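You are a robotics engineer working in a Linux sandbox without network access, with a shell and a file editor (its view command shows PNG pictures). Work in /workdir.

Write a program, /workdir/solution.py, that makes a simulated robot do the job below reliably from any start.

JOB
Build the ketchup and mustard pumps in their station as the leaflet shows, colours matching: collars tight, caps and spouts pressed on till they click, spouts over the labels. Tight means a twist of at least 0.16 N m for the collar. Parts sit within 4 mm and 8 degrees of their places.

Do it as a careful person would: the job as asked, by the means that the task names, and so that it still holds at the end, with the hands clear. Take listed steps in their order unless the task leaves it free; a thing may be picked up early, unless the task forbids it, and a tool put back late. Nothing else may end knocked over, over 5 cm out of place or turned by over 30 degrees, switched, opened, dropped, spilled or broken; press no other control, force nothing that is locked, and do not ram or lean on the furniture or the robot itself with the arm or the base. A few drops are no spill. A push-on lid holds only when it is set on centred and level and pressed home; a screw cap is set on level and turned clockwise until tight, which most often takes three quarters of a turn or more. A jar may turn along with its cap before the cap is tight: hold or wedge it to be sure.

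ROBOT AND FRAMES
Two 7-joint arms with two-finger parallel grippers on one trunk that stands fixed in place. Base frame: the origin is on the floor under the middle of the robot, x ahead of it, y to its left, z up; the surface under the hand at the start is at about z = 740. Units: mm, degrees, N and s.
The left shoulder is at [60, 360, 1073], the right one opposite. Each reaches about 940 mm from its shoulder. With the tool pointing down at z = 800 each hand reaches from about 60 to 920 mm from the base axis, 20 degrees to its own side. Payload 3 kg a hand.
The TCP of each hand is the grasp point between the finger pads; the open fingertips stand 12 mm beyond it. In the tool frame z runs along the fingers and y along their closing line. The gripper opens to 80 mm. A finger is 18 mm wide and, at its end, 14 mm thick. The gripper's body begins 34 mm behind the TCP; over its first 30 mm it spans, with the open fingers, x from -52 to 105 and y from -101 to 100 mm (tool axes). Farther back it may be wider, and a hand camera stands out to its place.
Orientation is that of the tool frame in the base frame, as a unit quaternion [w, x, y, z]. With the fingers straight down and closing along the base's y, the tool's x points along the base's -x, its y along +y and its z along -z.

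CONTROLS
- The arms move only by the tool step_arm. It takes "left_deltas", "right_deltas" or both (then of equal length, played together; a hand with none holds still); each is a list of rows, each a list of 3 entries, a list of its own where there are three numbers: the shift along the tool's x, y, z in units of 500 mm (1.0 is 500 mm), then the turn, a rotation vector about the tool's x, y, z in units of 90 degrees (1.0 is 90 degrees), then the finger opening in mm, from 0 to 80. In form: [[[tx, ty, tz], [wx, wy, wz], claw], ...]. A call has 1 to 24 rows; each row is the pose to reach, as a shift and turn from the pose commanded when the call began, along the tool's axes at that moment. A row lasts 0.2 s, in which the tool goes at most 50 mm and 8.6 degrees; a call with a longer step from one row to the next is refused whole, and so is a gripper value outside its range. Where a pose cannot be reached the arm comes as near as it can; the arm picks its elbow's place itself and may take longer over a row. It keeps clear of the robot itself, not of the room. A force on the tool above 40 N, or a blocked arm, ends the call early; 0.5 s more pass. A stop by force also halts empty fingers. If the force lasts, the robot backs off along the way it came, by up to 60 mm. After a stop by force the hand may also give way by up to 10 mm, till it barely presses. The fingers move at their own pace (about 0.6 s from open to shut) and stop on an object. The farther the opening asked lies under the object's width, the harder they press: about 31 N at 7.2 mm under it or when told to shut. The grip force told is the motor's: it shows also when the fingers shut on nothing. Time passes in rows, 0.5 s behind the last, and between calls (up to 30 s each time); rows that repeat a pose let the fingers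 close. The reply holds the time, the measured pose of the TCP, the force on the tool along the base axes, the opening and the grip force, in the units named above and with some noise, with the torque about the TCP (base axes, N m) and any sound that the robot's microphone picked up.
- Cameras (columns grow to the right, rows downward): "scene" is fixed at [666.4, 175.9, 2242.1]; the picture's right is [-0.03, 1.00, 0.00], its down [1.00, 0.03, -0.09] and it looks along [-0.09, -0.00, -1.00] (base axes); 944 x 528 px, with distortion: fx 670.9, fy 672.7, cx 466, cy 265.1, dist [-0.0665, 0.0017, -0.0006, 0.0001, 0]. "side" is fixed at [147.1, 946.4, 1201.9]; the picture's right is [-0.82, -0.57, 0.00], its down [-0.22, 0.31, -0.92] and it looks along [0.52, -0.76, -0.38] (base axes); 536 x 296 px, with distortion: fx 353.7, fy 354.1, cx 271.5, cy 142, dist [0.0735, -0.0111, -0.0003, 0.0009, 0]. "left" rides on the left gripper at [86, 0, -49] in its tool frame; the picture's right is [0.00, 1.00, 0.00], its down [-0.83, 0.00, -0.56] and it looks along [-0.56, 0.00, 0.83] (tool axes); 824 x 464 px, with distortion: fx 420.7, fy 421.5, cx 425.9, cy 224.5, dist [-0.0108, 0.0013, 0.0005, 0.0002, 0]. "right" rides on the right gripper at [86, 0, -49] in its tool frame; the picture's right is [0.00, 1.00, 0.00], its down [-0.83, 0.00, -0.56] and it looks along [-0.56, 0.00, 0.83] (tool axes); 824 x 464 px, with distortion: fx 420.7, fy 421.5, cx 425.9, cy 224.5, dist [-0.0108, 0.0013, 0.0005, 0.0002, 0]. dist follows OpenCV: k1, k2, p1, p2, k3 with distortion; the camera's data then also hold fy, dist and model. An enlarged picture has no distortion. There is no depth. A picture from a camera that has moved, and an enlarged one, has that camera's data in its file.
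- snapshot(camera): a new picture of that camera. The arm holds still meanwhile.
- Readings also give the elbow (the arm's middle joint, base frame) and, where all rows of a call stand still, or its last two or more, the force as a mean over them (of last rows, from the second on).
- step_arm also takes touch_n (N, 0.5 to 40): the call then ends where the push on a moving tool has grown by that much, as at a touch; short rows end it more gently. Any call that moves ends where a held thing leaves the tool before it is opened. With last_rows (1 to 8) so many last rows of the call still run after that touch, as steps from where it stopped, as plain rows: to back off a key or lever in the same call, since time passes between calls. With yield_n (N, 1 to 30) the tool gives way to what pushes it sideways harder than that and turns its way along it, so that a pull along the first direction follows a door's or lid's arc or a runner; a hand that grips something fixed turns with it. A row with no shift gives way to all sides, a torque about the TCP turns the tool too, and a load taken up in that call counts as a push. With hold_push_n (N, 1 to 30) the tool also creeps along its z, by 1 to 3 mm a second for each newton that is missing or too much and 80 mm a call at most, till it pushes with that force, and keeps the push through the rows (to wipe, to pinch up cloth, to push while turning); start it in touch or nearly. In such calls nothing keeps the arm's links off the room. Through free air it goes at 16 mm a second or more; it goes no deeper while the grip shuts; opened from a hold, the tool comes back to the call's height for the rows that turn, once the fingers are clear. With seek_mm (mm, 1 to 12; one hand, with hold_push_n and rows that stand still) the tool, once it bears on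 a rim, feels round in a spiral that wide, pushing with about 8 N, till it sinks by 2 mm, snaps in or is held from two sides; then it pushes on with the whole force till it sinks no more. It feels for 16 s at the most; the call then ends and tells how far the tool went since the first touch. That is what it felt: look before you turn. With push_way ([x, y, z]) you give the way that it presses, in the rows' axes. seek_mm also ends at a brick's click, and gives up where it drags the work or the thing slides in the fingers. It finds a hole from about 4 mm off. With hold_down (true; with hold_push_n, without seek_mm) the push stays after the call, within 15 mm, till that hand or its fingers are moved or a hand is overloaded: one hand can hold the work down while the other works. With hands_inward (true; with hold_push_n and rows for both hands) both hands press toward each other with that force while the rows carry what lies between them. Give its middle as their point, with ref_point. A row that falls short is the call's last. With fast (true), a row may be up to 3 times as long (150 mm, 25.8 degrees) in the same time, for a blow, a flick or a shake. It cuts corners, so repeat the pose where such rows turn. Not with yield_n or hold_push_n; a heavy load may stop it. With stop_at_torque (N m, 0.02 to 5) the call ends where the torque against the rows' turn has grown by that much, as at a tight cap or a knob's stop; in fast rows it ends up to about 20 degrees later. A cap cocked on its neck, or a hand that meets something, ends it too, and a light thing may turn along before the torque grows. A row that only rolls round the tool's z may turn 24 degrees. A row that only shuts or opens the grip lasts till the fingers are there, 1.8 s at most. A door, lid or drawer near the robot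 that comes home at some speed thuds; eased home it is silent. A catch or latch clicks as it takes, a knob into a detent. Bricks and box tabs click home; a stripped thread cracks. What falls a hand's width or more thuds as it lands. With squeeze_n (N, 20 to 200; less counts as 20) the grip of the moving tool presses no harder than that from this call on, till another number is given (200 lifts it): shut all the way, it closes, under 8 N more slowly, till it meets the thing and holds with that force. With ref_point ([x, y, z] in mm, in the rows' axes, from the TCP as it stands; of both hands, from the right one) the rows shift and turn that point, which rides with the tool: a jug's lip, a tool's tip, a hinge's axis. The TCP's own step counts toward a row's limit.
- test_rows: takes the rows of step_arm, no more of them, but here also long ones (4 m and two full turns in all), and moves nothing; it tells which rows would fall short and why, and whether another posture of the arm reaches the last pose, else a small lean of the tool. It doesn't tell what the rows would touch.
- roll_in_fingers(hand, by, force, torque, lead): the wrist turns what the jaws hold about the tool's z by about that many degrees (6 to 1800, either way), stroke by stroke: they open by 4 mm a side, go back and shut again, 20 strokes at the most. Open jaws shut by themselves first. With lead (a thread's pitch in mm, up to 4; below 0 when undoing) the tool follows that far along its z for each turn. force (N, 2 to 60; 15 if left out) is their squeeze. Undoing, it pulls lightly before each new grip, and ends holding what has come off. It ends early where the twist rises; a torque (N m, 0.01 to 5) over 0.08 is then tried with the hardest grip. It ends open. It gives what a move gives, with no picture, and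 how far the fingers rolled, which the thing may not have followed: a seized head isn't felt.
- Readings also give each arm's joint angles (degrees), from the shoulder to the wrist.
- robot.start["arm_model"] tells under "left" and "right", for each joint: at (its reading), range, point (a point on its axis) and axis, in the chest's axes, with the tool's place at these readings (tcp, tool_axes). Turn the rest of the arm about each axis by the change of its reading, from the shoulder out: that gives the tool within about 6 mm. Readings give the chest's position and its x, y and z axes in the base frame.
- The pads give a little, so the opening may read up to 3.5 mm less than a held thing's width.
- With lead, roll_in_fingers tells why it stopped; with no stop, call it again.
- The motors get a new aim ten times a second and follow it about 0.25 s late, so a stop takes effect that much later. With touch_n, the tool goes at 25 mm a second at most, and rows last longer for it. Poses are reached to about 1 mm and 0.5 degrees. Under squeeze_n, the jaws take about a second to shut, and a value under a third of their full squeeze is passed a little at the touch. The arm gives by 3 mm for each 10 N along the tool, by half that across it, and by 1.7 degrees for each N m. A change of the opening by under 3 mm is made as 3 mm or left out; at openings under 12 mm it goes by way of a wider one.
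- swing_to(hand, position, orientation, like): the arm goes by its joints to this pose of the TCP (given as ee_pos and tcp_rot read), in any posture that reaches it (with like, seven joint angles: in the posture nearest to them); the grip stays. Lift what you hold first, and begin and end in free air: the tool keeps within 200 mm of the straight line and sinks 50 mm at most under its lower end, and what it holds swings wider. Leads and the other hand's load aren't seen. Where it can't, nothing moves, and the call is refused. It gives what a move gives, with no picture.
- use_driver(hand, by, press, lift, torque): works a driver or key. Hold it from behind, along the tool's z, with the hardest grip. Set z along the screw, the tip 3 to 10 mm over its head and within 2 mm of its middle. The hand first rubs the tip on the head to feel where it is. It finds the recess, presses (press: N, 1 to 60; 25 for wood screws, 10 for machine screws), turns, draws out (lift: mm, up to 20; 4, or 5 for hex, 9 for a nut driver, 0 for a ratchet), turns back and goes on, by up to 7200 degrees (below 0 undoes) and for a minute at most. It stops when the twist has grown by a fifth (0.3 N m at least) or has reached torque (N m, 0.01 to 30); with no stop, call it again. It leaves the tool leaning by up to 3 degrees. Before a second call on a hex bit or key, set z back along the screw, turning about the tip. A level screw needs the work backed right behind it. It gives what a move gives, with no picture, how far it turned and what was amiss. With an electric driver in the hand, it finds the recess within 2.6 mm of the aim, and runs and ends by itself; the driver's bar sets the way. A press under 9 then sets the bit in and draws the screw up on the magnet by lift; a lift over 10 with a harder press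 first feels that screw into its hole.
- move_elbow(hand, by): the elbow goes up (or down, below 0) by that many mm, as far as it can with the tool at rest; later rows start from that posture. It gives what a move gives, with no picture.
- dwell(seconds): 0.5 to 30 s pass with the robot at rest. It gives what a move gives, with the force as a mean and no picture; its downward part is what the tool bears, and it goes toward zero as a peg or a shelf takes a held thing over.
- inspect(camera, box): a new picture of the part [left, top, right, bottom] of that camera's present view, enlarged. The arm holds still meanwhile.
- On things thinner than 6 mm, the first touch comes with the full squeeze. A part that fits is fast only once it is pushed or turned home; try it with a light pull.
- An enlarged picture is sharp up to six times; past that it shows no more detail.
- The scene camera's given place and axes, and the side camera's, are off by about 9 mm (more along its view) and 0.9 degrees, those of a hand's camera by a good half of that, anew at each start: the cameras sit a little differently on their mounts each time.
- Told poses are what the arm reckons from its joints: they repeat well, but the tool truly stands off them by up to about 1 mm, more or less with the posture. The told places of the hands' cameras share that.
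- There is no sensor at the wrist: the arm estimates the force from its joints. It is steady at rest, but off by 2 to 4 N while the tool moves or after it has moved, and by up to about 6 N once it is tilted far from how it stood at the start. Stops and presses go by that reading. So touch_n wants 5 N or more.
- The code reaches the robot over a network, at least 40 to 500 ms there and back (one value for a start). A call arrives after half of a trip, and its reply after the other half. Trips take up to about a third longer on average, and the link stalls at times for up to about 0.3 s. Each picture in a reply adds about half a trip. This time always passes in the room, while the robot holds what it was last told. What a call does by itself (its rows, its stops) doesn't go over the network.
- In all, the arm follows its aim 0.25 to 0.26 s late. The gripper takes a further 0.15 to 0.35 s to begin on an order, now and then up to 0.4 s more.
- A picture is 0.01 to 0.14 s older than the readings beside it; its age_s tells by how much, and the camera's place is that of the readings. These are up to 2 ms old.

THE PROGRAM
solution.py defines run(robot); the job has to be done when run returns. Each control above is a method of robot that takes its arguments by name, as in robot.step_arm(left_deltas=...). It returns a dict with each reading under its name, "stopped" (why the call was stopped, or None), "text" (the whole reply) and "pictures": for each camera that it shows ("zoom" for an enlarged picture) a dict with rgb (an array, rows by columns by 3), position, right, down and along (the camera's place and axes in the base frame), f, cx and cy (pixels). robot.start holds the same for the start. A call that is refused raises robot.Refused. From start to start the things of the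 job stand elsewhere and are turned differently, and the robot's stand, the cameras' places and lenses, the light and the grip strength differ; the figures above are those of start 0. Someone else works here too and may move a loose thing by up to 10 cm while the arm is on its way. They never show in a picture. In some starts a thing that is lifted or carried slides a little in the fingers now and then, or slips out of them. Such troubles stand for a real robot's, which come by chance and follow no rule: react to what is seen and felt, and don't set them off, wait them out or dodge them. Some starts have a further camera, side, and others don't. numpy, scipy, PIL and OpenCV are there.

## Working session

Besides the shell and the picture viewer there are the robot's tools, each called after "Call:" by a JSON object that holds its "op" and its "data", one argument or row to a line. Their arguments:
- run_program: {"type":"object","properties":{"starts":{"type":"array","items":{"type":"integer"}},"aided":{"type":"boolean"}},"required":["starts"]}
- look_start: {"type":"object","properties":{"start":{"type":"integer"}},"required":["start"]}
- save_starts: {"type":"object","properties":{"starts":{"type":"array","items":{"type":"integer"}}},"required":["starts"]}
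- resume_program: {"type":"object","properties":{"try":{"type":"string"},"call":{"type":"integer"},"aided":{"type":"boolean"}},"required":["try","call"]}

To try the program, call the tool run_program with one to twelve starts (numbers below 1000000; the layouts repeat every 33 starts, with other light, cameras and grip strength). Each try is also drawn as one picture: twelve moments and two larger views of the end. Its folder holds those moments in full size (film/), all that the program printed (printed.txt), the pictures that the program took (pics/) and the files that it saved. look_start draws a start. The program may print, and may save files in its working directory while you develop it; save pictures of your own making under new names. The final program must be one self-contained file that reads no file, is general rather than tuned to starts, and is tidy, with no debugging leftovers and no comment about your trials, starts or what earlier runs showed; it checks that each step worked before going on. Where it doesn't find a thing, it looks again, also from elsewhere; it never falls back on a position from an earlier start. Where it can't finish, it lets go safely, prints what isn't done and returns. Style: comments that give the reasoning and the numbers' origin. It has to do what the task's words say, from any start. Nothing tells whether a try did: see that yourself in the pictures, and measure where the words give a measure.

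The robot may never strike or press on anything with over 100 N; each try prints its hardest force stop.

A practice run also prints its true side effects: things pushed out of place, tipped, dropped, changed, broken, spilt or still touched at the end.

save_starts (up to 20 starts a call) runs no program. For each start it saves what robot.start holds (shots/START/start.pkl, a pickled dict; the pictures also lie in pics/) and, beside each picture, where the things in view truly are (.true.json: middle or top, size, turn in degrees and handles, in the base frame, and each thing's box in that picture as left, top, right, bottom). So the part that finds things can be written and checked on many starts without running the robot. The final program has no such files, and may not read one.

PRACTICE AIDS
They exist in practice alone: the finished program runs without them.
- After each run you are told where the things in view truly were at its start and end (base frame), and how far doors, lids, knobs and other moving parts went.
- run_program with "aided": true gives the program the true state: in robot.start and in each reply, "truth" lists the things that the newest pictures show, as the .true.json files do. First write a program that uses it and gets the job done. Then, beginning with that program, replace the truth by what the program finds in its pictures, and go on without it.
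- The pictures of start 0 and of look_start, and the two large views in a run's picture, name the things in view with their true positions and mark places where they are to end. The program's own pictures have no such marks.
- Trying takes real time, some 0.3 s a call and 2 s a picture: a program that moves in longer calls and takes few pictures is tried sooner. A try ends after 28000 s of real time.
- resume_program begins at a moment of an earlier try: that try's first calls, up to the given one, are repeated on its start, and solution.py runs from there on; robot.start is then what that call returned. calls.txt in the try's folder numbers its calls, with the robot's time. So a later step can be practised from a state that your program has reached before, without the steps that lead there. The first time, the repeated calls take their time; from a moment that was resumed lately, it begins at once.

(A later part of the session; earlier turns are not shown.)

```bash
cd /workdir; cat src/k_planning.py; diff -r tmp/src_r40 src
```

```text
# ----------------------------------------------------------------------------------------------
# Planning: by which hand and grasp a part is taken, handed over and put in.
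# Costs have no unit: 1 is a clear drawback, such as a lean of 55 degrees.
# ----------------------------------------------------------------------------------------------

HAND_OVER_COST = 6


class Plan(SimpleNamespace):
    """The outcome of a search."""


def cheapest(trials):
    """Best-first search. A trial is a first cost and a generator, which yields a further cost after each of
    its ever dearer checks (infinite if that fails), and last its plan. Each check passed earns a head start,
    so that the search doesn't weigh all that is nearly as good."""
    heap = [(cost, k, cost, trial) for k, (cost, trial) in enumerate(trials) if cost < np.inf]
    heapq.heapify(heap)
    while heap:
        rank, k, cost, trial = heapq.heappop(heap)
        outcome = next(trial)
        if isinstance(outcome, Plan):
            outcome.cost = cost
            return outcome
        if outcome < np.inf:
            heapq.heappush(heap, (rank + outcome - 0.06, k, cost + outcome, trial))
    return None


def crowding(solid, poses, opening, least=0.8):
    """The cost of a hand's poses that come within 5 mm of the solid; infinite under the least room."""
    room = 5
    for T in poses:
        room = min(room, clearance(solid, T, opening))
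        if room < least:
            return np.inf
    return 2 * (1 - room / 5) ** 2


def lean_of(T):
    return np.degrees(np.arccos(np.clip(-T[..., 2, 2], -1, 1)))


def awkwardness(arm, T, failures):
    """The costs of tool poses that lean, turn the camera from the robot, lie far over or have failed before."""
    cost = (lean_of(T) / 55) ** 2 + 0.05 * (1 + T[..., 0, 0]) + np.maximum(0, 50 - arm.outward * T[..., 1, 3]) / 400
    for failed in failures:
        cost = cost + 2 * (np.abs(T - failed) / [0.6, 0.6, 0.6, 30] < 1).all((-1, -2))
    return np.where(arm.chain.overreach(T) < 0, cost, np.inf)


class Grasp:
    """A tool pose in a part's frame. On a round part, the grasps of a family differ only by their azimuth."""

    def __init__(self, kind, grip, tool, cost=0.0, family=None):
        self.kind, self.grip, self.width, self.tool, self.cost, self.family = kind, grip, grip.width, tool, cost, family or self

    @cached_property
    def fit_cost(self):
        """Whether the hand comes in and shuts without touching the part elsewhere."""
        if self.family is not self:
            return self.family.fit_cost
        if clearance(self.kind.solid, self.tool, self.width + 3) < 0.3:
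            return np.inf
        return crowding(self.kind.solid, (back(self.tool, mm) for mm in (0, 15, 35)), self.width + TAKING) / 2


def grasp_across(kind, grip, azimuth, lean, height, x, z):
    """The grasp across a round place that has its axis' point of that height at (x, z) on the pads."""
    tool = leaning((0, 0, height), azimuth, lean) @ shift(-x, 0, -z)
    # The pads span 8 mm to either side, and from 7 mm behind the TCP to 10 mm beyond it. A long line of
    # contact through their middle holds best, and near the part's middle.
    x, _, z = apply(inverse(tool), np.arange(grip.low, grip.high + 0.1)[:, None] * Z).T
    touching = np.sum((np.abs(x) <= 8) & (z >= -7) & (z <= 10))
    lever = np.linalg.norm(apply(grip.frame, height * Z) - kind.middle)
    cost = max(0, 1 - touching / 15) + np.hypot(x, z / 2).min() / 12 + lever / 150
    # A part may slide by some mm, and a collar that slides out rolls off like a wheel.
    return Grasp(kind, grip, grip.frame @ tool, cost + 1.5 * (kind is COLLAR and touching < 8))


@lru_cache(None)
def grasps(kind):
    """An even choice of the kind's grasps, and their tool poses as one array."""
    found = []
    for grip in kind.grips:
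        turns = [grip.frame @ turn(Z, azimuth) @ inverse(grip.frame) for azimuth in range(15, 360, 15)]
        for height in np.linspace(grip.low + 2.5, grip.high - 2.5, int(np.sqrt(grip.high - grip.low - 4))):
            for lean in range(-60, 61, 6) if kind is BALL else range(-180, 180, 15):
                for x, z in (0, 0), (0, 4), (0, 7.5), (-5.5, 7.5), (5.5, 7.5):
                    first = grasp_across(kind, grip, 0, lean, height, x, z)
                    found += [first] + [Grasp(kind, grip, T @ first.tool, first.cost, first if kind.round else None) for T in turns]
    return found, np.array([grasp.tool for grasp in found])


def way_in(T):
    """Poses on the way to a grasp and away from it with the part."""
    return [*(back(T, mm) for mm in (15, 35, NEAR)), *(up(P, mm) for mm in (25, 55, 90, 130) for P in (T, back(T, NEAR)))]


def roomiest_grasps(cell, part):
    """Grasps between those of the even choice that leave the hand the most room. What they lack in room adds to their cost."""
    def body_room(T):
        # A thin fin would slip through the points of the hand's skin: here the things' skin is taken.
        return min(HAND.distances(apply(inverse(P), things)).min() for P in (T, back(T, 25), back(T, NEAR), up(T, 40)))

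    def shortage(numbers, grip, arm):
        grasp = grasp_across(kind, grip, *numbers)
        T, opening = part.pose @ grasp.tool, grasp.width + TAKING
        room = min(clearance(solid, P, opening, (3,)) for P in (T, back(T, 30)))
        room = min(room, body_room(T) - 2) if room > -10 else room - 30
        links = arm.link_room(postures, solid).max() if room > -15 and len(postures := arm.chain.postures(T)) else -20
        return (max(0, 1 - finger_room(solid, T, opening)) + max(0, 1 - clearance(kind.solid, grasp.tool, opening, (3,))) - room
                + 2 * max(0, arm.chain.overreach(T) + 1) + max(0, LINK_ROOM - links) / 4)

    kind, solid, found = part.kind, cell.solid(part), []
    things = solid.only((solid.high - solid.low).max(1) < 600).skin(8)
    things = things[np.argsort(np.linalg.norm(things - part.middle - 90 * Z, axis=1))[:2000]]
    arms = [arm for arm in cell.arms if arm.chain.overreach(part.pose @ grasps(kind)[1]).min() < 10]
    for arm, grip in product(arms, kind.grips):
        bounds = [(-180, 180), (-180, 180), (grip.low + 2.5, grip.high - 2.499), (-6, 6), (0, 8)]
        best = differential_evolution(shortage, bounds, args=(grip, arm), popsize=12, maxiter=50, tol=0, polish=False, seed=len(part.letdowns))
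        for numbers, lack in zip(best.population, best.population_energies):
            grasp = grasp_across(kind, grip, *numbers)
            grasp.cost += max(0, lack) / 2
            found += [grasp] * int(body_room(part.pose @ grasp.tool) > -3)
    return found, np.reshape([grasp.tool for grasp in found], (-1, 4, 4))


def picking(cell, part, onward_costs=lambda arm, grasp: cycle([0]), among=None):
    """The hand and grasp for a part where it lies. Among other surroundings than the present ones, only an easy grasp counts."""
    def trial(arm, grasp, T, least, onward):
        opening = grasp.width + TAKING
        # The ground's height is well known: it is enough to miss it.
        yield np.inf if clearance(solid, T, opening) < least else crowding(solid, [up(T, 4)], opening, least) + grasp.fit_cost
        yield np.inf if clearance(solid, T, grasp.width) < least or finger_room(solid, T, opening) < -1.5 else next(onward)
        yield crowding(solid, way_in(T), opening, least)
        cost, posture = arm.reach(ways := [arm.way_out(T, back(T, NEAR)), arm.way_out(T)], solid, LINK_ROOM if least > 0 else -4)
        yield cost
        yield next(onward)
        yield Plan(arm=arm, grasp=grasp, gate=ways[0][-1], posture=posture, least=least)

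    def trials(choice, tools, least):
        # Most grasps fail plainly, with the hand from below or a fingertip in the table.
        tools = part.pose @ tools
        tips = tools[:, 2, 3] + 12 * tools[:, 2, 2] - 9 * np.abs(tools[:, 2, 0]) - 23 * np.abs(tools[:, 2, 1])
        possible = np.flatnonzero((lean_of(tools) < 80) & (tips > TABLE + least))
        for arm in cell.arms:
            for k, cost in zip(possible, awkwardness(arm, tools[possible], part.failures)):
                if cost < np.inf:
                    onward = onward_costs(arm, choice[k])
                    yield cost + choice[k].cost + next(onward), trial(arm, choice[k], tools[k], least, onward)

    solid = among or cell.solid(part)
    plan = cheapest(trials(*grasps(part.kind), 0.8))
    # In a tight corner the spare room round the hand's body and the links is given up, and the 2.5 mm by which
    # the hand's model is too large.
    return plan if plan or among else cheapest(trials(*roomiest_grasps(cell, part), -4.6))


class Planner:
    """Plans how a step's part gets into its place from a hand on one of these grips, with the things as they stand now."""

    def __init__(self, cell, step, grips):
        self.cell, self.part, self.step, self.kind, self.grips = cell, step.part, step, step.kind, grips
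        self.solid, self.goal, self.placings = cell.solid(step.part), step.frame(cell, step.release), {}

    def upright(self, tool):
        """The grasp as it counts for putting the part in: a spring goes in with the longer end down."""
        return turn(X, 180) @ tool if self.kind is SPRING and tool[2, 3] < 0 else tool

    def choices(self, grasp):
        """The tool poses, in the frame of the part's place, that come to the same for the part."""
        tools = [self.upright(grasp.tool)]
        if self.kind is BALL:
            tools = [leaning((0, 0, 0), 0, lean) @ shift(-inverse(grasp.tool)[:3, 3]) for lean in (0, -15, 15, -30, 30)]
        return np.concatenate([pose(spin(Z, np.radians(range(0, 360, 15) if self.kind.round else [0]))) @ tool for tool in tools])

    def least_placing_cost(self, grasp):
        if grasp.grip not in self.grips:
            return HAND_OVER_COST
        return 0 if self.kind is BALL else min((lean_of(self.upright(grasp.tool)) / 55) ** 2, HAND_OVER_COST)

    def placing(self, arm, grasp):
        """How this hand can put the part in, if it can: the tool's pose in the place's frame, and the way there."""
        def trial(tool):
            T, opening, fall = self.goal @ tool, grasp.width + LETTING, self.step.entry + HOVER - self.step.release
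            yield crowding(self.solid, [T], opening)
            yield crowding(self.solid, [*(up(T, mm) for mm in np.arange(15, fall + 30, 20)), *(back(T, mm) for mm in (15, 40, 80))], opening)
            ways = [arm.way_out(T, up(T, fall), back(up(T, fall), STAND_OFF)), arm.way_out(T, back(T, NEAR))]
            cost, posture = arm.reach(ways, self.solid)
            yield cost
            yield Plan(tool=tool, gate=ways[0][-1], posture=posture)

        if (arm, grasp.family) not in self.placings:
            tools = self.choices(grasp)
            # A hand from below would have to reach through the station.
            costs = np.where(self.least_placing_cost(grasp) < 3.3, awkwardness(arm, self.goal @ tools, self.part.failures), np.inf)
            self.placings[arm, grasp.family] = cheapest(zip(costs, map(trial, tools)))
        return self.placings[arm, grasp.family]

    def onward_costs(self, arm, grasp):
        """What it takes to put the part in from this grasp: a low estimate, and then two ever dearer corrections."""
        yield self.least_placing_cost(grasp)
        placing = self.placing(arm, grasp)
        yield min(placing.cost if placing else np.inf, HAND_OVER_COST) - self.least_placing_cost(grasp)
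        yield 0 if placing or self.meeting(arm, grasp) else HAND_OVER_COST

    @cached_property
    def placeable(self):
        """The grasps with which the hand has room at the part's place."""
        @lru_cache(None)
        def has_room(family):
            return any(clearance(self.solid, self.goal @ tool, family.width + LETTING) > 0.8 for tool in self.choices(family)[::2]) and family.fit_cost < np.inf

        return [grasp for grasp in grasps(self.kind)[0] if self.least_placing_cost(grasp) < 1 and has_room(grasp.family)]

    def meeting(self, giver, held, relay=False):
        """A grasp with which the other hand can take the part over and put it in, and where it does so. In a relay
        it takes a body by the barrel, to hand it back in a better grasp."""
        def trial(grasp):
            yield crowding(hand, [grasp.tool], grasp.width - 1)
            yield crowding(hand, (back(grasp.tool, mm) for mm in (0, 15, 35, 70)), grasp.width + TAKING)
            yield grasp.fit_cost
            yield crowding((HAND + fingers(grasp.width)).at(grasp.tool), (back(held.tool, mm) for mm in (15, 35, 70)), held.width + LETTING)
            onward = self.meeting(giver.other, grasp) if relay else self.placing(giver.other, grasp)
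            yield onward.cost if onward else np.inf
            place = self.meeting_place(giver, held, grasp)
            yield 0 if place else np.inf
            yield Plan(**vars(place), grasp=grasp)

        hand = (HAND + fingers(held.width) + fingers(held.width + LETTING)).at(held.tool)
        choice = self.placeable if not relay else [grasp_across(BODY, BODY.grips[1], azimuth, lean, -38, 0, 0)
                                                   for azimuth, lean in product(range(0, 360, 30), (-105, -90, 90, 105))]
        # The wrists are too thick to meet at less than 70 degrees.
        return cheapest((grasp.cost, trial(grasp)) for grasp in choice if grasp.tool[:3, 2] @ held.tool[:3, 2] < 0.34)

    def meeting_place(self, giver, held, grasp):
        """A pose of the part in which both hands come from their own sides, and from above or behind."""
        def trial(T):
            given, taken = T @ held.tool, T @ grasp.tool
            yield crowding(self.solid, [up(given, -30), up(taken, -30)], 80)
            cost, giving = giver.reach([[given, given], [given, back(given, FAR)]], self.solid)
            yield cost
            cost, taking = giver.other.reach([[taken, back(taken, FAR)]], self.solid)
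            yield cost
            yield Plan(pose=T, giving=giving, taking=taking)

        across = unit(grasp.tool[:3, 2] - held.tool[:3, 2]) * giver.outward
        ahead = unit(grasp.tool[:3, 2] + held.tool[:3, 2] + 0.01 * held.tool[:3, 0])
        frame = pose(Rotation.from_matrix(np.array([np.cross(across, ahead), across, ahead]).T).as_matrix(), held.tool[:3, 3])
        return cheapest((abs(pitch - 150) / 100 + abs(yaw) / 60 + abs(roll) / 60,
                         trial(shift(620, 0, CRUISE) @ turn(Z, yaw) @ turn(X, roll) @ turn(Y, pitch) @ inverse(frame)))
                        for pitch, yaw, roll in product((90, 120, 150, 180), (0, -30, 30), (0, -25, 25)))


def planner_for(cell, step):
    """Held by its tube, a spout tips easily between the pads: its later grips are for an outlet that is out of the first one's reach."""
    for grip in SPOUT.grips if step.kind is SPOUT else []:
        planner = Planner(cell, step, [grip])
        if any(planner.placing(arm, grasp) for grasp in planner.placeable for arm in cell.arms):
            return planner
    return Planner(cell, step, step.kind.grips)


def setting_down(cell, part):
    """An upright tool pose in which the held part rests on the table or a rack's plate, clear of all else and of the
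    pumps to come; best where it stays in easy reach, and the other hand can take it in the same way."""
    def trial(T):
        below, toppled = apply(T, skin) * [1, 1, 0], apply(T, fallen) * [1, 1, 0]
        # A part may roll on for a little way.
        edge = cell.edge_room(np.vstack([below, toppled]))
        yield (max(0, 80 - edge) / 25) ** 2 if edge > 35 else np.inf
        floor = RACK_TOP if solid.distances(below + (TABLE + 4) * Z).max() < 0 else TABLE
        T, rooms = up(T, floor), [things[floor].distances(points + (floor + 2) * Z, 60).min() for points in (below, toppled)]
        yield sum(4 * (1 - room / 60) ** 2 for room in rooms) + max(0, toppled[:, 0].max() - 820) / 10 if rooms[0] > 5 else np.inf
        yield crowding(solid, [up(T, mm) for mm in (6, 40, 80)], part.grip.width + LETTING) + awkwardness(arm, T, part.failures)
        cost, posture = arm.reach(ways := [arm.way_out(T)], solid)
        yield cost
        yield min(3, *(arm.other.reach([arm.other.way_out(T @ turn(Z, half))], solid)[0] for half in (0, 180)))
        yield Plan(tool=T, gate=ways[0][-1], posture=posture)

    arm, skin = part.holder, apply(part.place, part.kind.skin)
    # What is let go on a point topples towards its middle, and then reaches as far as it was high.
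    foot = skin[skin[:, 2].argmax()]
    fallen = skin + (foot[2] - skin[:, 2:]) * unit((apply(part.place, part.kind.middle) - foot) * [1, 1, 0])
    solid = cell.solid(part) + PUMPS.at(cell.station) + cell.reserved
    things = {floor: solid.only(solid.high[:, 2] > floor + 1) for floor in (TABLE, RACK_TOP)}
    return cheapest((np.hypot(x - 570, y + 50 * arm.outward) / 250 + abs(azimuth) / 500, trial(leaning((x, y, max(foot[2], 12)), azimuth, 0)))
                    for x, y, azimuth in product(np.arange(cell.low[0] + 80, 850, 30), np.arange(cell.low[1] + 90, cell.high[1] - 90, 30), range(-135, 181, 45)))


def pushing(cell, part):
    """A level push with the fingertips that gets a part out of a corner, to where a hand can take it."""
    def stroke(arm, T, way, length):
        # From amid the part, the fingers go back till they are clear of it.
        rooms = np.array([finger_room(own, shift(-mm * way) @ T, PUSHING) for mm in range(0, 120, 3)])
        yield 0 if rooms.min() < -2.5 else np.inf
        T = shift(-3 * (1 + np.flatnonzero(rooms < 3)[-1]) * way) @ T
        end = shift((length + 4) * way) @ T
        yield crowding(solid + own, [T, *way_in(T)[:3]], PUSHING) + awkwardness(arm, T, part.failures)
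        # A rack slides at less force than the hand can feel: the fingers keep well clear.
        yield crowding(solid, [*between(T, end, 10, 10), *way_in(T), *way_in(end)], PUSHING, 2.5)
        cost, posture = arm.reach(ways := [arm.way_out(T, back(T, NEAR)), arm.way_out(T, end, back(end, NEAR))], solid)
        yield cost
        yield Plan(arm=arm, tool=T, end=end, gate=ways[0][-1], posture=posture)

    def trial(way, length):
        swept = np.vstack([skin + 3 * Z + mm * way for mm in range(10, length + 1, 5)])
        # The part may slide along a wall.
        yield 0 if solid.distances(swept).min() > -2 and cell.edge_room(skin + length * way) > 40 else np.inf
        # The fingertips pass low over the ground, or over a rack's plate.
        tools = [leaning((0, 0, 0), heading(way) + azimuth, lean) @ shift(0, 0, -12) for azimuth, lean in product(range(0, 360, 30), range(-45, 46, 15))]
        tools = [shift(*part.middle[:2], skin[:, 2].min() + height - apply(T, finger_skin(PUSHING))[:, 2].min()) @ T for T in tools for height in (4, 8, 13)]
        plan = cheapest(((lean_of(T) / 55) ** 2, stroke(arm, T, way, length)) for T in tools for arm in cell.arms)
        yield plan.cost if plan else np.inf
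        pushed = copy(part)
        pushed.pose = shift(length * way) @ part.pose
        # Where one push isn't enough, it should get the part far from all that is tall.
        taking = picking(cell, pushed, among=solid)
        yield taking.cost if taking else 9 - tall.far_distances(skin + length * way, 60).mean() / 15
        yield plan

    solid, own, skin = cell.solid(part), part.kind.solid.at(part.pose), apply(part.pose, part.kind.skin)
    tall = solid.only(solid.high[:, 2] > RACK_TOP + 1)
    return cheapest((length / 100, trial(turn(Z, angle)[:3, 0], length)) for angle, length in product(range(0, 360, 10), (30, 60, 100)))
diff -r tmp/src_r40/c_solids.py src/c_solids.py
120,121c120,122
< # flange, and the knob and cable beside the flange.
< HAND = Solid(slab((-100, (-31, 31), (-102, 102)), (-34, (-19, 19), (-102, 102))),
---
> # flange, and the knob and cable beside the flange. The palm widens towards the flange.
> HAND = Solid(slab((-100, (-25, 25), (-102, 102)), (-34, (-19, 19), (-102, 102))),
>              lathe((-100, 32), (-70, 22)),
diff -r tmp/src_r40/k_planning.py src/k_planning.py
101c101,105
<     """Grasps between those of the even choice that leave the hand the most room."""
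---
>     """Grasps between those of the even choice that leave the hand the most room. What they lack in room adds to their cost."""
>     def body_room(T):
>         # A thin fin would slip through the points of the hand's skin: here the things' skin is taken.
>         return min(HAND.distances(apply(inverse(P), things)).min() for P in (T, back(T, 25), back(T, NEAR), up(T, 40)))
> 
105,106c109,111
<         room = min(clearance(solid, P, opening, (3,)) for P in (T, back(T, 30), up(T, 40)))
<         links = arm.link_room(postures, solid).max() if room > -10 and len(postures := arm.chain.postures(T)) else -20
---
>         room = min(clearance(solid, P, opening, (3,)) for P in (T, back(T, 30)))
>         room = min(room, body_room(T) - 2) if room > -10 else room - 30
>         links = arm.link_room(postures, solid).max() if room > -15 and len(postures := arm.chain.postures(T)) else -20
108c113
<                 + max(0, arm.chain.overreach(T) + 2) + max(0, LINK_ROOM - links) / 4)
---
>                 + 2 * max(0, arm.chain.overreach(T) + 1) + max(0, LINK_ROOM - links) / 4)
110a116,117
>     things = solid.only((solid.high - solid.low).max(1) < 600).skin(8)
>     things = things[np.argsort(np.linalg.norm(things - part.middle - 90 * Z, axis=1))[:2000]]
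115c122,125
<         found += [grasp_across(kind, grip, *numbers) for numbers in best.population]
---
>         for numbers, lack in zip(best.population, best.population_energies):
>             grasp = grasp_across(kind, grip, *numbers)
>             grasp.cost += max(0, lack) / 2
>             found += [grasp] * int(body_room(part.pose @ grasp.tool) > -3)
145,147c155,157
<     # In a tight corner the spare room round the hand's body and the links is given up: the hand comes in by touch,
<     # and may stop 1.5 mm short.
<     return plan if plan or among else cheapest(trials(*roomiest_grasps(cell, part), -3.5))
---
>     # In a tight corner the spare room round the hand's body and the links is given up, and the 2.5 mm by which
>     # the hand's model is too large.
>     return plan if plan or among else cheapest(trials(*roomiest_grasps(cell, part), -4.6))
```

```bash
cd /workdir; cat src/j_cell.py; cat src/l_handling.py
```

```text
# ----------------------------------------------------------------------------------------------
# The work cell: what is where, and the looks that find it out.
# ----------------------------------------------------------------------------------------------

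# Tool poses for the left arm's survey (x, y, z, azimuth, lean, roll); the right arm's are their mirror images.
# The first three show the leaflet, whose print serves the calibration. The others were chosen so that each
# spot of the table is seen from several sides, past the racks and the station.
SURVEY = [(690, 60, 1100, 0, -45, -45), (690, 60, 1100, 0, -30, 0), (690, 60, 1100, 0, -45, 45),
          (650, 110, 1050, 90, 0, 0), (450, 150, 1050, 0, 0, 0), (450, 350, 1050, 0, -15, 0), (450, 440, 1130, 0, 0, 0),
          (590, 440, 1050, -45, 0, 0), (660, 150, 1050, -90, -15, 0), (800, 440, 1090, -135, 0, 0),
          (800, 440, 1050, -180, 15, 0), (800, 150, 1130, -180, 15, 0), (660, 150, 1130, -180, 30, 0)]
# No hand gets down to the table farther ahead than this.
FARTHEST = 965


def aimed(place, azimuth, lean):
    """The leaning tool pose, at the height for swings, whose camera looks at the place."""
    camera = leaning((0, 0, CRUISE), azimuth, lean) @ CAMERA
    seen = camera[:3, 3] + camera[:3, 2] * (place[2] - camera[2, 3]) / camera[2, 2]
    return leaning(place - seen + CRUISE * Z, azimuth, lean)


class Part:
    def __init__(self, kind, shade):
        self.kind, self.shade, self.built, self.clicked = kind, shade, False, False
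        # The place is the pose in the holder's tool frame, or in the base frame; None while the part is missing.
        self.place = self.holder = self.grip = self.last_seen = None
        # What went wrong so far: tool poses, places where the part wasn't to be had, and mishaps in its present hold.
        self.failures, self.letdowns, self.fumbles = [], [], 0
        # The tries that are left for getting it out of a tight corner.
        self.to_clear = 0

    def __str__(self):
        return f"{self.shade} {self.kind.name}"

    @property
    def pose(self):
        return self.place if self.holder is None else self.holder.tool @ self.place

    @pose.setter
    def pose(self, T):
        self.place = T if self.holder is None else inverse(self.holder.tool) @ T

    @property
    def middle(self):
        return apply(self.pose, self.kind.middle)

    def letdowns_here(self):
        return sum(np.linalg.norm(place - self.middle) < 8 for place in self.letdowns)

    def lose(self):
        self.place, self.holder, self.last_seen = None, None, self.middle
        self.built, self.clicked, self.fumbles = False, False, 0


class Cell:
    def __init__(self, robot):
        self.robot, self.reading, self.sounds = robot, robot.start, ""
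        self.arms = [Arm(self, side) for side in ("left", "right")]
        self.parts = [Part(kind, colour) for kind in (BODY, SPOUT, PLUNGER, COLLAR, CAP) for colour in COLOURS]
        self.parts += [Part(kind, "steel") for kind in [SPRING] * 2 + [BALL] * 4]
        self.room, self.station, self.station_in_doubt = Solid(box((0, 2000), (-2000, 2000), (0, TABLE))), None, False
        self.tour_offsets = cycle([(0, 25, 0), (-50, -30, 0), (30, 60, 30)])
        # The corners of the part of the table that the hands reach, and the room that is kept free for the station.
        self.low, self.high, self.reserved = None, None, Solid()
        # How far the station may still be pushed; nothing may end over 50 mm out of place.
        self.station_play = 42
        # A gate is the pose from which a hand sets out on a plan. These are arms with gates: the last one, and those that led nowhere.
        self.last_gate, self.dead_ends = (None, None), []

    def part(self, kind, colour):
        return next(part for part in self.parts if part.kind is kind and part.shade == colour)

    def edge_room(self, points):
        """How far the points keep from the table's near edge and from its sides."""
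        return min((points[:, :2] - self.low).min(), (self.high[1] - points[:, 1]).min())

    def without_station(self, *without):
        return sum((part.kind.solid.at(part.pose, part.shade) for part in self.parts if part.pose is not None and part not in without), self.room)

    def solid(self, *without):
        """All that is known, but for the given parts."""
        return self.without_station(*without) + (Solid() if self.station is None else STATION.at(self.station))

    def move_built(self, motion, pump=None):
        """Moves what is built in at that pump's place, or else the station with all in it."""
        for part in self.parts:
            if part.built and (pump is None or np.linalg.norm(part.pose[:2, 3] - pump[:2]) < 60):
                part.pose = motion @ part.pose
        if pump is None:
            self.station = motion @ self.station

    def views_from(self, arm, poses):
        views = []
        for T in poses:
            with suppress(Setback):
                arm.swing(T)
                views.append(arm.look())
        return views

    def tour(self):
        """Views of the whole table; each tour takes them from slightly other places."""
        offset = next(self.tour_offsets)
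        return [view for arm in self.arms for view in self.views_from(
            arm, [leaning(np.add([x, arm.outward * y, z], offset), arm.outward * azimuth, lean) @ turn(Z, arm.outward * roll)
                  for x, y, z, azimuth, lean, roll in SURVEY])]

    def survey(self, views):
        """Calibrates with the views of a tour, and finds all things in them."""
        calibrate(self.arms, views)
        self.low, self.high, self.room = find_furniture(views, (350, -850), (1250, 900))
        self.high[0] = min(self.high[0], FARTHEST)
        self.station = find_station(views, self.low, self.high)
        if self.station is not None:
            self.identify(views, self.low, self.high)

    def identify(self, views, low, high):
        """Seeks the missing parts between these corners. Large kinds come first: they hide the small ones."""
        grid = Grid((*(low - 40), TABLE + 2), (*high, TABLE + (180 if any(part.built for part in self.parts) else 140)), 4)
        for kinds in [BODY], [SPOUT, PLUNGER, COLLAR, CAP], [SPRING], [BALL]:
            for shade in *COLOURS, "steel":
                missing = [part for part in self.parts if part.pose is None and part.kind in kinds and part.shade == shade]
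                if missing:
                    # The foot of a spring that was overlooked may have passed for a ball.
                    balls = [part for part in self.parts if part.kind is BALL]
                    finds = (find_balls(len(missing), views, low, high, self.solid()) if BALL in kinds else
                             find_parts([part.kind for part in missing], shade, views, grid, self.solid(*balls)))
                    for kind, T, share in finds:
                        # A round part is spun till its x is level: so is then a grasp of azimuth 0 or 90.
                        T = T @ turn(Z, heading(T[2]) + 90) if kind.round else T
                        next(part for part in missing if part.kind is kind and part.pose is None).pose = rested(kind, T, 8)
                        log("found", shade, kind.name, T[:3, 3], T[:3, 2] * 100, round(share, 2), truth(kind, T))

    def doubt(self, part):
        """Takes a part off the map. A place that disappoints again and again holds something else."""
        part.letdowns.append(part.middle)
        if part.letdowns_here() == 4:
            self.room += part.kind.solid.at(part.pose)
        part.lose()

    def confirm(self, part, view):
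        """Checks in a close view that a part is still there, and corrects its place. One view can't tell the
        distance, least of all to a spring's blurred outline; what counts is the place between the fingers.
        Where the view tells nothing, the fingers will."""
        kind, known, doubt = part.kind, self.solid(part), 0.15 if part.kind is SPRING else 0.7
        points = outline(view, kind.shown.at(part.pose), 2)[0]
        if not len(points) or telling(view, points, part.shade, known).mean() < (0.9 if kind is BALL else 0.4):
            log("confirm", part, "hidden", truth(kind, part.pose, view.tool))
            return
        if kind is BALL:
            T, share = fit_ball(part.middle, [view], known, 6)
            T = shift(0.7 * (T[:3, 3] - part.middle)) @ part.pose
        else:
            T, share = fit(kind, part.shade, part.pose, [view], leeway((doubt, 2, doubt), 2 * doubt, view.tool), (6, 3, 2), known)
        log("confirm", part, T[:3, 3], round(share, 2), "moved", (apply(T, kind.middle) - part.middle) @ view.tool[:3, :3], truth(kind, T, view.tool))
        if share > (0.3 if part.shade == "steel" else 0.42):
            part.pose = up(T, (part.middle - apply(T, kind.middle))[2])
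        # If other views have found the part here again, they are right.
        elif not part.letdowns_here():
            self.doubt(part)
            raise Setback(f"the {part} isn't where it was")

    def refit_pump(self, colour, views):
        """Refits a pump's plate, which is level and at a known height. Tells whether it shows."""
        body = self.part(BODY, colour)
        T, share = fit(BODY, colour, body.pose, views, leeway((10, 10, 0.4), (0.1, 0.1, 5)), (10, 6, 3, 2), self.solid(body))
        log("pump", colour, T[:3, 3], round(share, 2), "moved", T[:3, 3] - body.pose[:3, 3], round(apart(T, body.pose)[1], 1), truth(BODY, T))
        self.station_in_doubt = share < 0.5
        # A pump has some play in its well; beyond that it is the station that has moved.
        if not self.station_in_doubt:
            self.move_built(T @ inverse(body.pose), None if max(apart(T, body.pose)) > 2 else body.pose[:3, 3])
        return not self.station_in_doubt

    def measure_pump(self, colour, arm):
        """Refits a pump in this hand's view. A hand that leans far back looks past the pump: it goes up for a view
        from above, and comes back."""
        if not self.refit_pump(colour, [arm.look()]):
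            T = arm.tool
            arm.rise()
            gate, posture = arm.tool, arm.posture
            if not self.refit_pump(colour, self.view_down(arm, self.part(BODY, colour).middle)):
                raise Setback(f"the {colour} pump isn't where it was")
            arm.swing(gate, posture)
            arm.descend(T)

    def views_round(self, place):
        """Views of a place from all sides that the nearest empty hand can get to."""
        arm = min(self.arms, key=lambda arm: (arm.load is not None, -arm.outward * place[1]))
        poses = []
        for azimuth in np.arange(75, -226, -60) * arm.outward:
            options = [aimed([*place[:2], TABLE], azimuth, lean) for lean in (0, 15, 30, 45, -15)]
            poses += [T for T in options if arm.postures(T, self.solid())][:1]
        return self.views_from(arm, poses)

    def view_down(self, arm, place):
        """A view from straight above a place: the camera looks 34 degrees aside of the fingers."""
        options = sorted((aimed(place, azimuth, 30) for azimuth in range(0, 360, 30)), key=lambda T: apart(T, arm.tool)[1])
        return self.views_from(arm, islice((T for T in options if arm.postures(T, self.solid())), 1))

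    def surroundings(self, place, reach):
        """Views round a place and then of the whole table, each with the corners of what they show."""
        if place is not None:
            place = np.clip(place[:2], self.low, self.high)
            yield self.views_round(place), np.maximum(place - reach, self.low), np.minimum(place + reach, self.high)
        yield self.tour(), self.low, self.high

    def search(self, part):
        """Looks for a missing part, first round the place where it was last."""
        place, part.last_seen = part.last_seen, None
        for views, low, high in self.surroundings(place, 200):
            self.identify(views, low, high)
            if part.pose is not None:
                break

    def search_station(self):
        for views, low, high in self.surroundings(self.station[:3, 3], 280):
            T = find_station(views, low, high, 0.12)
            if T is not None:
                # The labels may not show in these views, and nobody turns the station round.
                T = min(T, T @ turn(Z, 180), key=lambda T: apart(T, self.station)[1])
                log("station", T[:3, 3], "moved", apart(T, self.station))
                self.move_built(T @ inverse(self.station))
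                self.station_in_doubt = False
                return
        raise Setback("the station is nowhere to be seen")
# ----------------------------------------------------------------------------------------------
# Taking a part, handing it over and putting it in.
# ----------------------------------------------------------------------------------------------

# Push fits take up to 30 N; the force stop is at 40 N.
PRESS = 30


def measure_held(part, view):
    """Refits a part that may have slid or turned between the pads, with the holder's view and the other hand's.
    A spring's outline is too blurred for that."""
    if part.shade != "steel":
        own = part.holder.look()
        # Held by the pads' very ends, a part may swing a long way round their closing line.
        fits = [fit(part.kind, part.shade, own.tool @ turn(Y, swing, 5 * Z) @ part.place, [view, own],
                    leeway((3, 0.5, 3), (2, 10, 4), own.tool), (10, 6, 3, 2)) for swing in range(-80, 81, 20)]
        T, share = max(fits, key=lambda found: found[1] - apart(found[0], part.pose)[1] / 400)
        log("held", part, round(share, 2), "change", (apply(T, part.kind.middle) - part.middle) @ own.tool[:3, :3], np.degrees(rotation_vector(T @ inverse(part.pose))) @ own.tool[:3, :3], "before", truth(part.kind, part.pose, own.tool), "after", truth(part.kind, T, own.tool))
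        if share > 0.45:
            part.pose = T


def measure_spin(body):
    """A body may turn about its neck between the pads, and its square lip has to meet the well to 2 degrees."""
    T, share = fit(BODY, body.shade, body.pose, [body.holder.look()], leeway((5, 5, 1), (1.5, 1.5, 20), body.pose), (20, 14, 8, 5, 3, 2))
    log("spin", round(share, 2), np.degrees(rotation_vector(inverse(body.pose) @ T)), truth(BODY, body.pose))
    if share > 0.45:
        body.pose = body.pose @ turn(Z, heading((inverse(body.pose) @ T)[:, 0]), BARREL[:3, 3])


def measure_slide(part):
    """A part may have slid down between the pads. The picture tells that to 4 mm; a lesser slide is left to the touch."""
    view, known = part.holder.look(), part.holder.cell.solid(part)
    fits = [fit(part.kind, part.shade, up(part.pose, -mm), [view], leeway((1, 1, 4), 2), (4, 2), known) for mm in range(0, 31, 6)]
    T, share = max(fits, key=lambda found: found[1])
    log("slide", part, round(share, 2), round((part.pose - T)[2, 3], 1))
    if share > 0.45 and (slide := (part.pose - T)[2, 3]) > 6:
        part.pose = up(part.pose, -slide)


def take(arm, part, grasp, least=0.8):
    """Comes in on the part, looking at it on the way, and shuts the fingers on it."""
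    cell, arm.opening = arm.cell, grasp.width + TAKING
    arm.descend(back(part.pose @ grasp.tool, NEAR))
    if part.holder:
        measure_held(part, arm.look())
    elif part.built:
        cell.measure_pump(part.shade, arm)
    else:
        cell.confirm(part, arm.look())
    T = part.pose @ grasp.tool
    if apart(arm.tool, T)[1] > 15 or crowding(cell.solid(part) + arm.other.solid(), [T, *way_in(T)[:2]], arm.opening, least - 2) == np.inf:
        raise Setback(f"the {part} lies otherwise than it seemed from afar")
    arm.feel_way(T)
    if apart(arm.tool, T)[0] < 3:
        arm.set_fingers(0)
    if arm.opening or not -3.5 < arm.gap - grasp.width < 2:
        part.failures.append(T)
        part.fumbles += 1
        if part.holder is None:
            cell.doubt(part)
        raise Setback(f"the {arm.side} hand got no hold of the {part}")
    # The pads have centred the part; along them it is where it was.
    offset = (inverse(arm.tool) @ T)[:3, 3] * [1, 0, 1]
    part.holder, part.place, part.grip = arm, shift(offset) @ inverse(grasp.tool), grasp.grip
    part.built, part.fumbles = False, 0


def pick(cell, part, plan):
    if plan is None:
        cell.doubt(part)
        raise Setback(f"no hand gets at the {part}")
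    log("PICK", part, plan.arm.side, "cost", round(plan.cost, 1), "lean", round(lean_of(part.pose @ plan.grasp.tool)), "rel", round(lean_of(plan.grasp.tool)), plan.grasp.tool[:3, 3], plan.grasp.width, plan.least)
    plan.arm.swing(plan.gate, plan.posture)
    take(plan.arm, part, plan.grasp, plan.least)


def push(cell, part, plan):
    arm = plan.arm
    log("PUSH", part, arm.side, "cost", round(plan.cost, 1), "lean", round(lean_of(plan.tool)), plan.tool[:3, 3], plan.end[:3, 3])
    part.failures.append(plan.tool)
    arm.swing(plan.gate, plan.posture)
    arm.opening = PUSHING
    arm.descend(back(plan.tool, NEAR))
    arm.feel_way(plan.tool)
    part.lose()
    if apart(arm.tool, plan.tool)[0] < 3:
        arm.feel_way(plan.end)
    arm.let_go()


def fetch(cell, step):
    """Takes the step's part. One that is out of the fingers' reach at a second look, or has twice escaped them, is
    pushed into the open, or else the station is pushed away from it."""
    part, step.dropped = step.part, False
    plan = picking(cell, part, planner_for(cell, step).onward_costs)
    if not part.built and part.letdowns_here() > bool(plan):
        if stroke := pushing(cell, part):
            push(cell, part, stroke)
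            raise Setback(f"the {part} had to be pushed out of a corner")
        if stroke := shoving(cell, part):
            part.letdowns.clear()
            shove_station(cell, stroke)
            raise Setback(f"the station had to be pushed away from the {part}")
    pick(cell, part, plan)


def hand_over(part, plan):
    giver, taker = part.holder, part.holder.other
    log("HANDOVER", part, "rel", round(lean_of(plan.grasp.tool)), plan.grasp.tool[:3, 3])
    taker.park()
    giver.swing(plan.pose @ inverse(part.place), plan.giving)
    taker.swing(back(part.pose @ plan.grasp.tool, FAR), plan.taking, beside_other=True)
    take(taker, part, plan.grasp)
    # The giver opens as wide as leaves it the most room on its way back past the taker's fingers.
    solid, way = taker.hand() + part.kind.solid.at(part.pose), [back(giver.tool, mm) for mm in range(0, 36, 5)]
    giver.set_fingers(min(giver.gap + LETTING + np.arange(1.5, 18, 4), key=lambda opening: sum(crowding(solid, [T], opening, -5) for T in way)))
    giver.let_go(FAR)
    giver.park()


def set_down(cell, part):
    """Lays a held part on a free patch of the table that both hands reach, and finds out how it lies there."""
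    arm, plan = part.holder, setting_down(cell, part)
    if plan is None:
        raise Setback(f"there is no room to lay the {part} down")
    log("SETDOWN", part, plan.tool[:3, 3], round(plan.cost, 1))
    # Should the part have to be laid down again, it will be elsewhere.
    part.failures.append(plan.tool)
    arm.swing(plan.gate, plan.posture)
    # The part may have swung down between the pads.
    arm.descend(up(plan.tool, 50))
    arm.feel_way(up(plan.tool, -5))
    part.lose()
    arm.let_go()
    cell.search(part)


def carry_over(cell, step, placing):
    """Brings the held part over its place, and measures the pump and the part's hold on the way."""
    def at(height):
        return step.frame(cell, height) @ inverse(part.place)

    part, arm = step.part, step.part.holder
    # The part looks the same in the pose that the plan has chosen for it.
    part.place = inverse(placing.tool)
    arm.swing(placing.gate, placing.posture)
    arm.descend(back(at(step.entry + HOVER), STAND_OFF))
    if part.kind is BODY:
        measure_spin(part)
    else:
        cell.measure_pump(step.colour, arm)
    if part.kind in (PLUNGER, COLLAR, CAP):
        measure_slide(part)
    log("carried", part, truth(part.kind, part.pose, arm.tool))
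    # The part may have slid down in the fingers: the last 10 mm go by touch.
    arm.move(at(step.entry + HOVER), at(step.entry + 10))


def insert(cell, step):
    """Lowers the held part by touch, presses it home if it is a push fit, and lets it go."""
    def excess():
        return part.pose[2, 3] - step.frame(cell, step.release)[2, 3]

    part, arm, cell.sounds = step.part, step.part.holder, ""
    # A part that the hand takes all the way to its seat is to be felt there.
    beyond = 8 * (step.release == step.seat)
    arm.feel_way(step.frame(cell, step.release - beyond) @ inverse(part.place))
    log("excess", round(excess(), 1))
    if excess() > 3:
        arm.press(10, seek_mm=4 + 2 * part.fumbles)
        log("excess after seek", round(excess(), 1))
    # A part that has slid in the fingers is deeper than it seems; well past its entry it is guided anyway.
    if excess() > np.clip(step.entry - step.release - 4, 3, 10) or beyond and excess() < -5.5:
        part.failures.append(step.frame(cell, step.release) @ inverse(part.place))
        part.fumbles += 1
        cell.station_in_doubt = part.kind is BODY
        raise Setback(f"the {part} didn't go in")
    step.settle(cell)
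    # A spout can't be swivelled once it has clicked: it is let go and looked at first.
    finish(cell, step, arm, press=part.kind is CAP)


def finish(cell, step, arm, press):
    """Lets the part go. A body has then to show level in its well, and a spout on its outlet; a ball has to
    thud into the barrel, or glint in the outlet. The others have been felt to go in."""
    part, there = step.part, True
    if press:
        arm.press(PRESS)
    for sound in re.findall("snap|click|pop", cell.sounds):
        part.clicked = sound != "pop"
    arm.let_go()
    log("PLACED", part, cell.sounds, arm.look() and "", truth(part.kind, part.pose))
    if part.kind is BODY:
        there = cell.refit_pump(step.colour, [arm.look()]) or cell.refit_pump(step.colour, cell.view_down(arm, part.middle))
    elif part.kind is SPOUT:
        # Till it is pressed on, it sags under its tube's weight.
        weights = leeway(1, (1 if press else 6, 0.7, 15), part.pose)
        part.pose, share = fit(SPOUT, part.shade, part.pose, [arm.look()], weights, (14, 10, 6, 3, 2), cell.solid(part))
        log("spout", round(share, 2), np.degrees(rotation_vector(inverse(step.frame(cell, step.seat)) @ part.pose)), truth(SPOUT, part.pose))
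        there = share > 0.4
    elif part.kind is BALL:
        there = "thud" in cell.sounds if step.axis is BARREL else sum(glints(cell.view_down(arm, part.middle), part.middle, Solid())) > 0.5
    if not there:
        part.lose()
        raise Setback(f"the {part} doesn't show in its place")


def choose_part(cell, step):
    """A part in the hand comes first, then one that has just been lost, then one that has given the least trouble.
    Of equal parts, each pump gets those on its own side."""
    def rank(part):
        aside = np.inf if part.pose is None else part.pose[1, 3] * (-1 if step.colour == "red" else 1)
        return part.holder is None, part.last_seen is None, part.pose is None, len(part.letdowns), aside

    return min((part for part in cell.parts if part.kind is step.kind and part.shade in (step.colour, "steel") and not part.built), key=rank)


def recover(cell, step):
    """Finds the step's part again. What went missing right over its place, and is nowhere else, has dropped in."""
    part = step.part
    if part.last_seen is not None and np.linalg.norm(part.last_seen[:2] - step.frame(cell, 0)[:2, 3]) < 40:
        step.dropped = part.kind is not BODY
    cell.search(part)
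    if part.pose is None and step.dropped:
        step.settle(cell)
    elif part.pose is None:
        raise Setback(f"the {part} is nowhere to be seen")


def put_in(cell, step):
    """Gets a part for the step, from wherever it is now, into its place."""
    while step.part is None or not step.part.built:
        part = step.part = step.part if step.dropped else choose_part(cell, step)
        if part.pose is None:
            recover(cell, step)
        elif part.holder is None:
            fetch(cell, step)
        else:
            planner, held = planner_for(cell, step), Grasp(part.kind, part.grip, inverse(part.place))
            if part.fumbles < 2 and (placing := planner.placing(part.holder, held)):
                carry_over(cell, step, placing)
                insert(cell, step)
            # A body's neck has no room for two hands.
            elif part.fumbles < 2 and (meeting := planner.meeting(part.holder, held, relay=part.grip is BODY.grips[0])):
                hand_over(part, meeting)
            else:
                set_down(cell, part)
                raise Setback(f"the {part} has to be taken anew")


def press_home(cell, step):
    """Takes hold of a spout that rests on its outlet, or a cap that hasn't clicked, sets it straight and presses it.
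    Of the 8 degrees that are allowed, the pump's play in its well and the picture's error take up 2.5."""
    def amiss():
        return not part.clicked or apart(part.pose, step.frame(cell, step.seat))[1] > 5.5

    part = step.part
    if amiss():
        fetch(cell, step)
        arm, T = part.holder, step.frame(cell, step.seat + 1) @ inverse(part.place)
        step.settle(cell)
        arm.move(T)
        finish(cell, step, arm, press=True)
    if amiss():
        raise Setback(f"the {part} " + ("doesn't point over its label" if part.clicked else "didn't click"))
```

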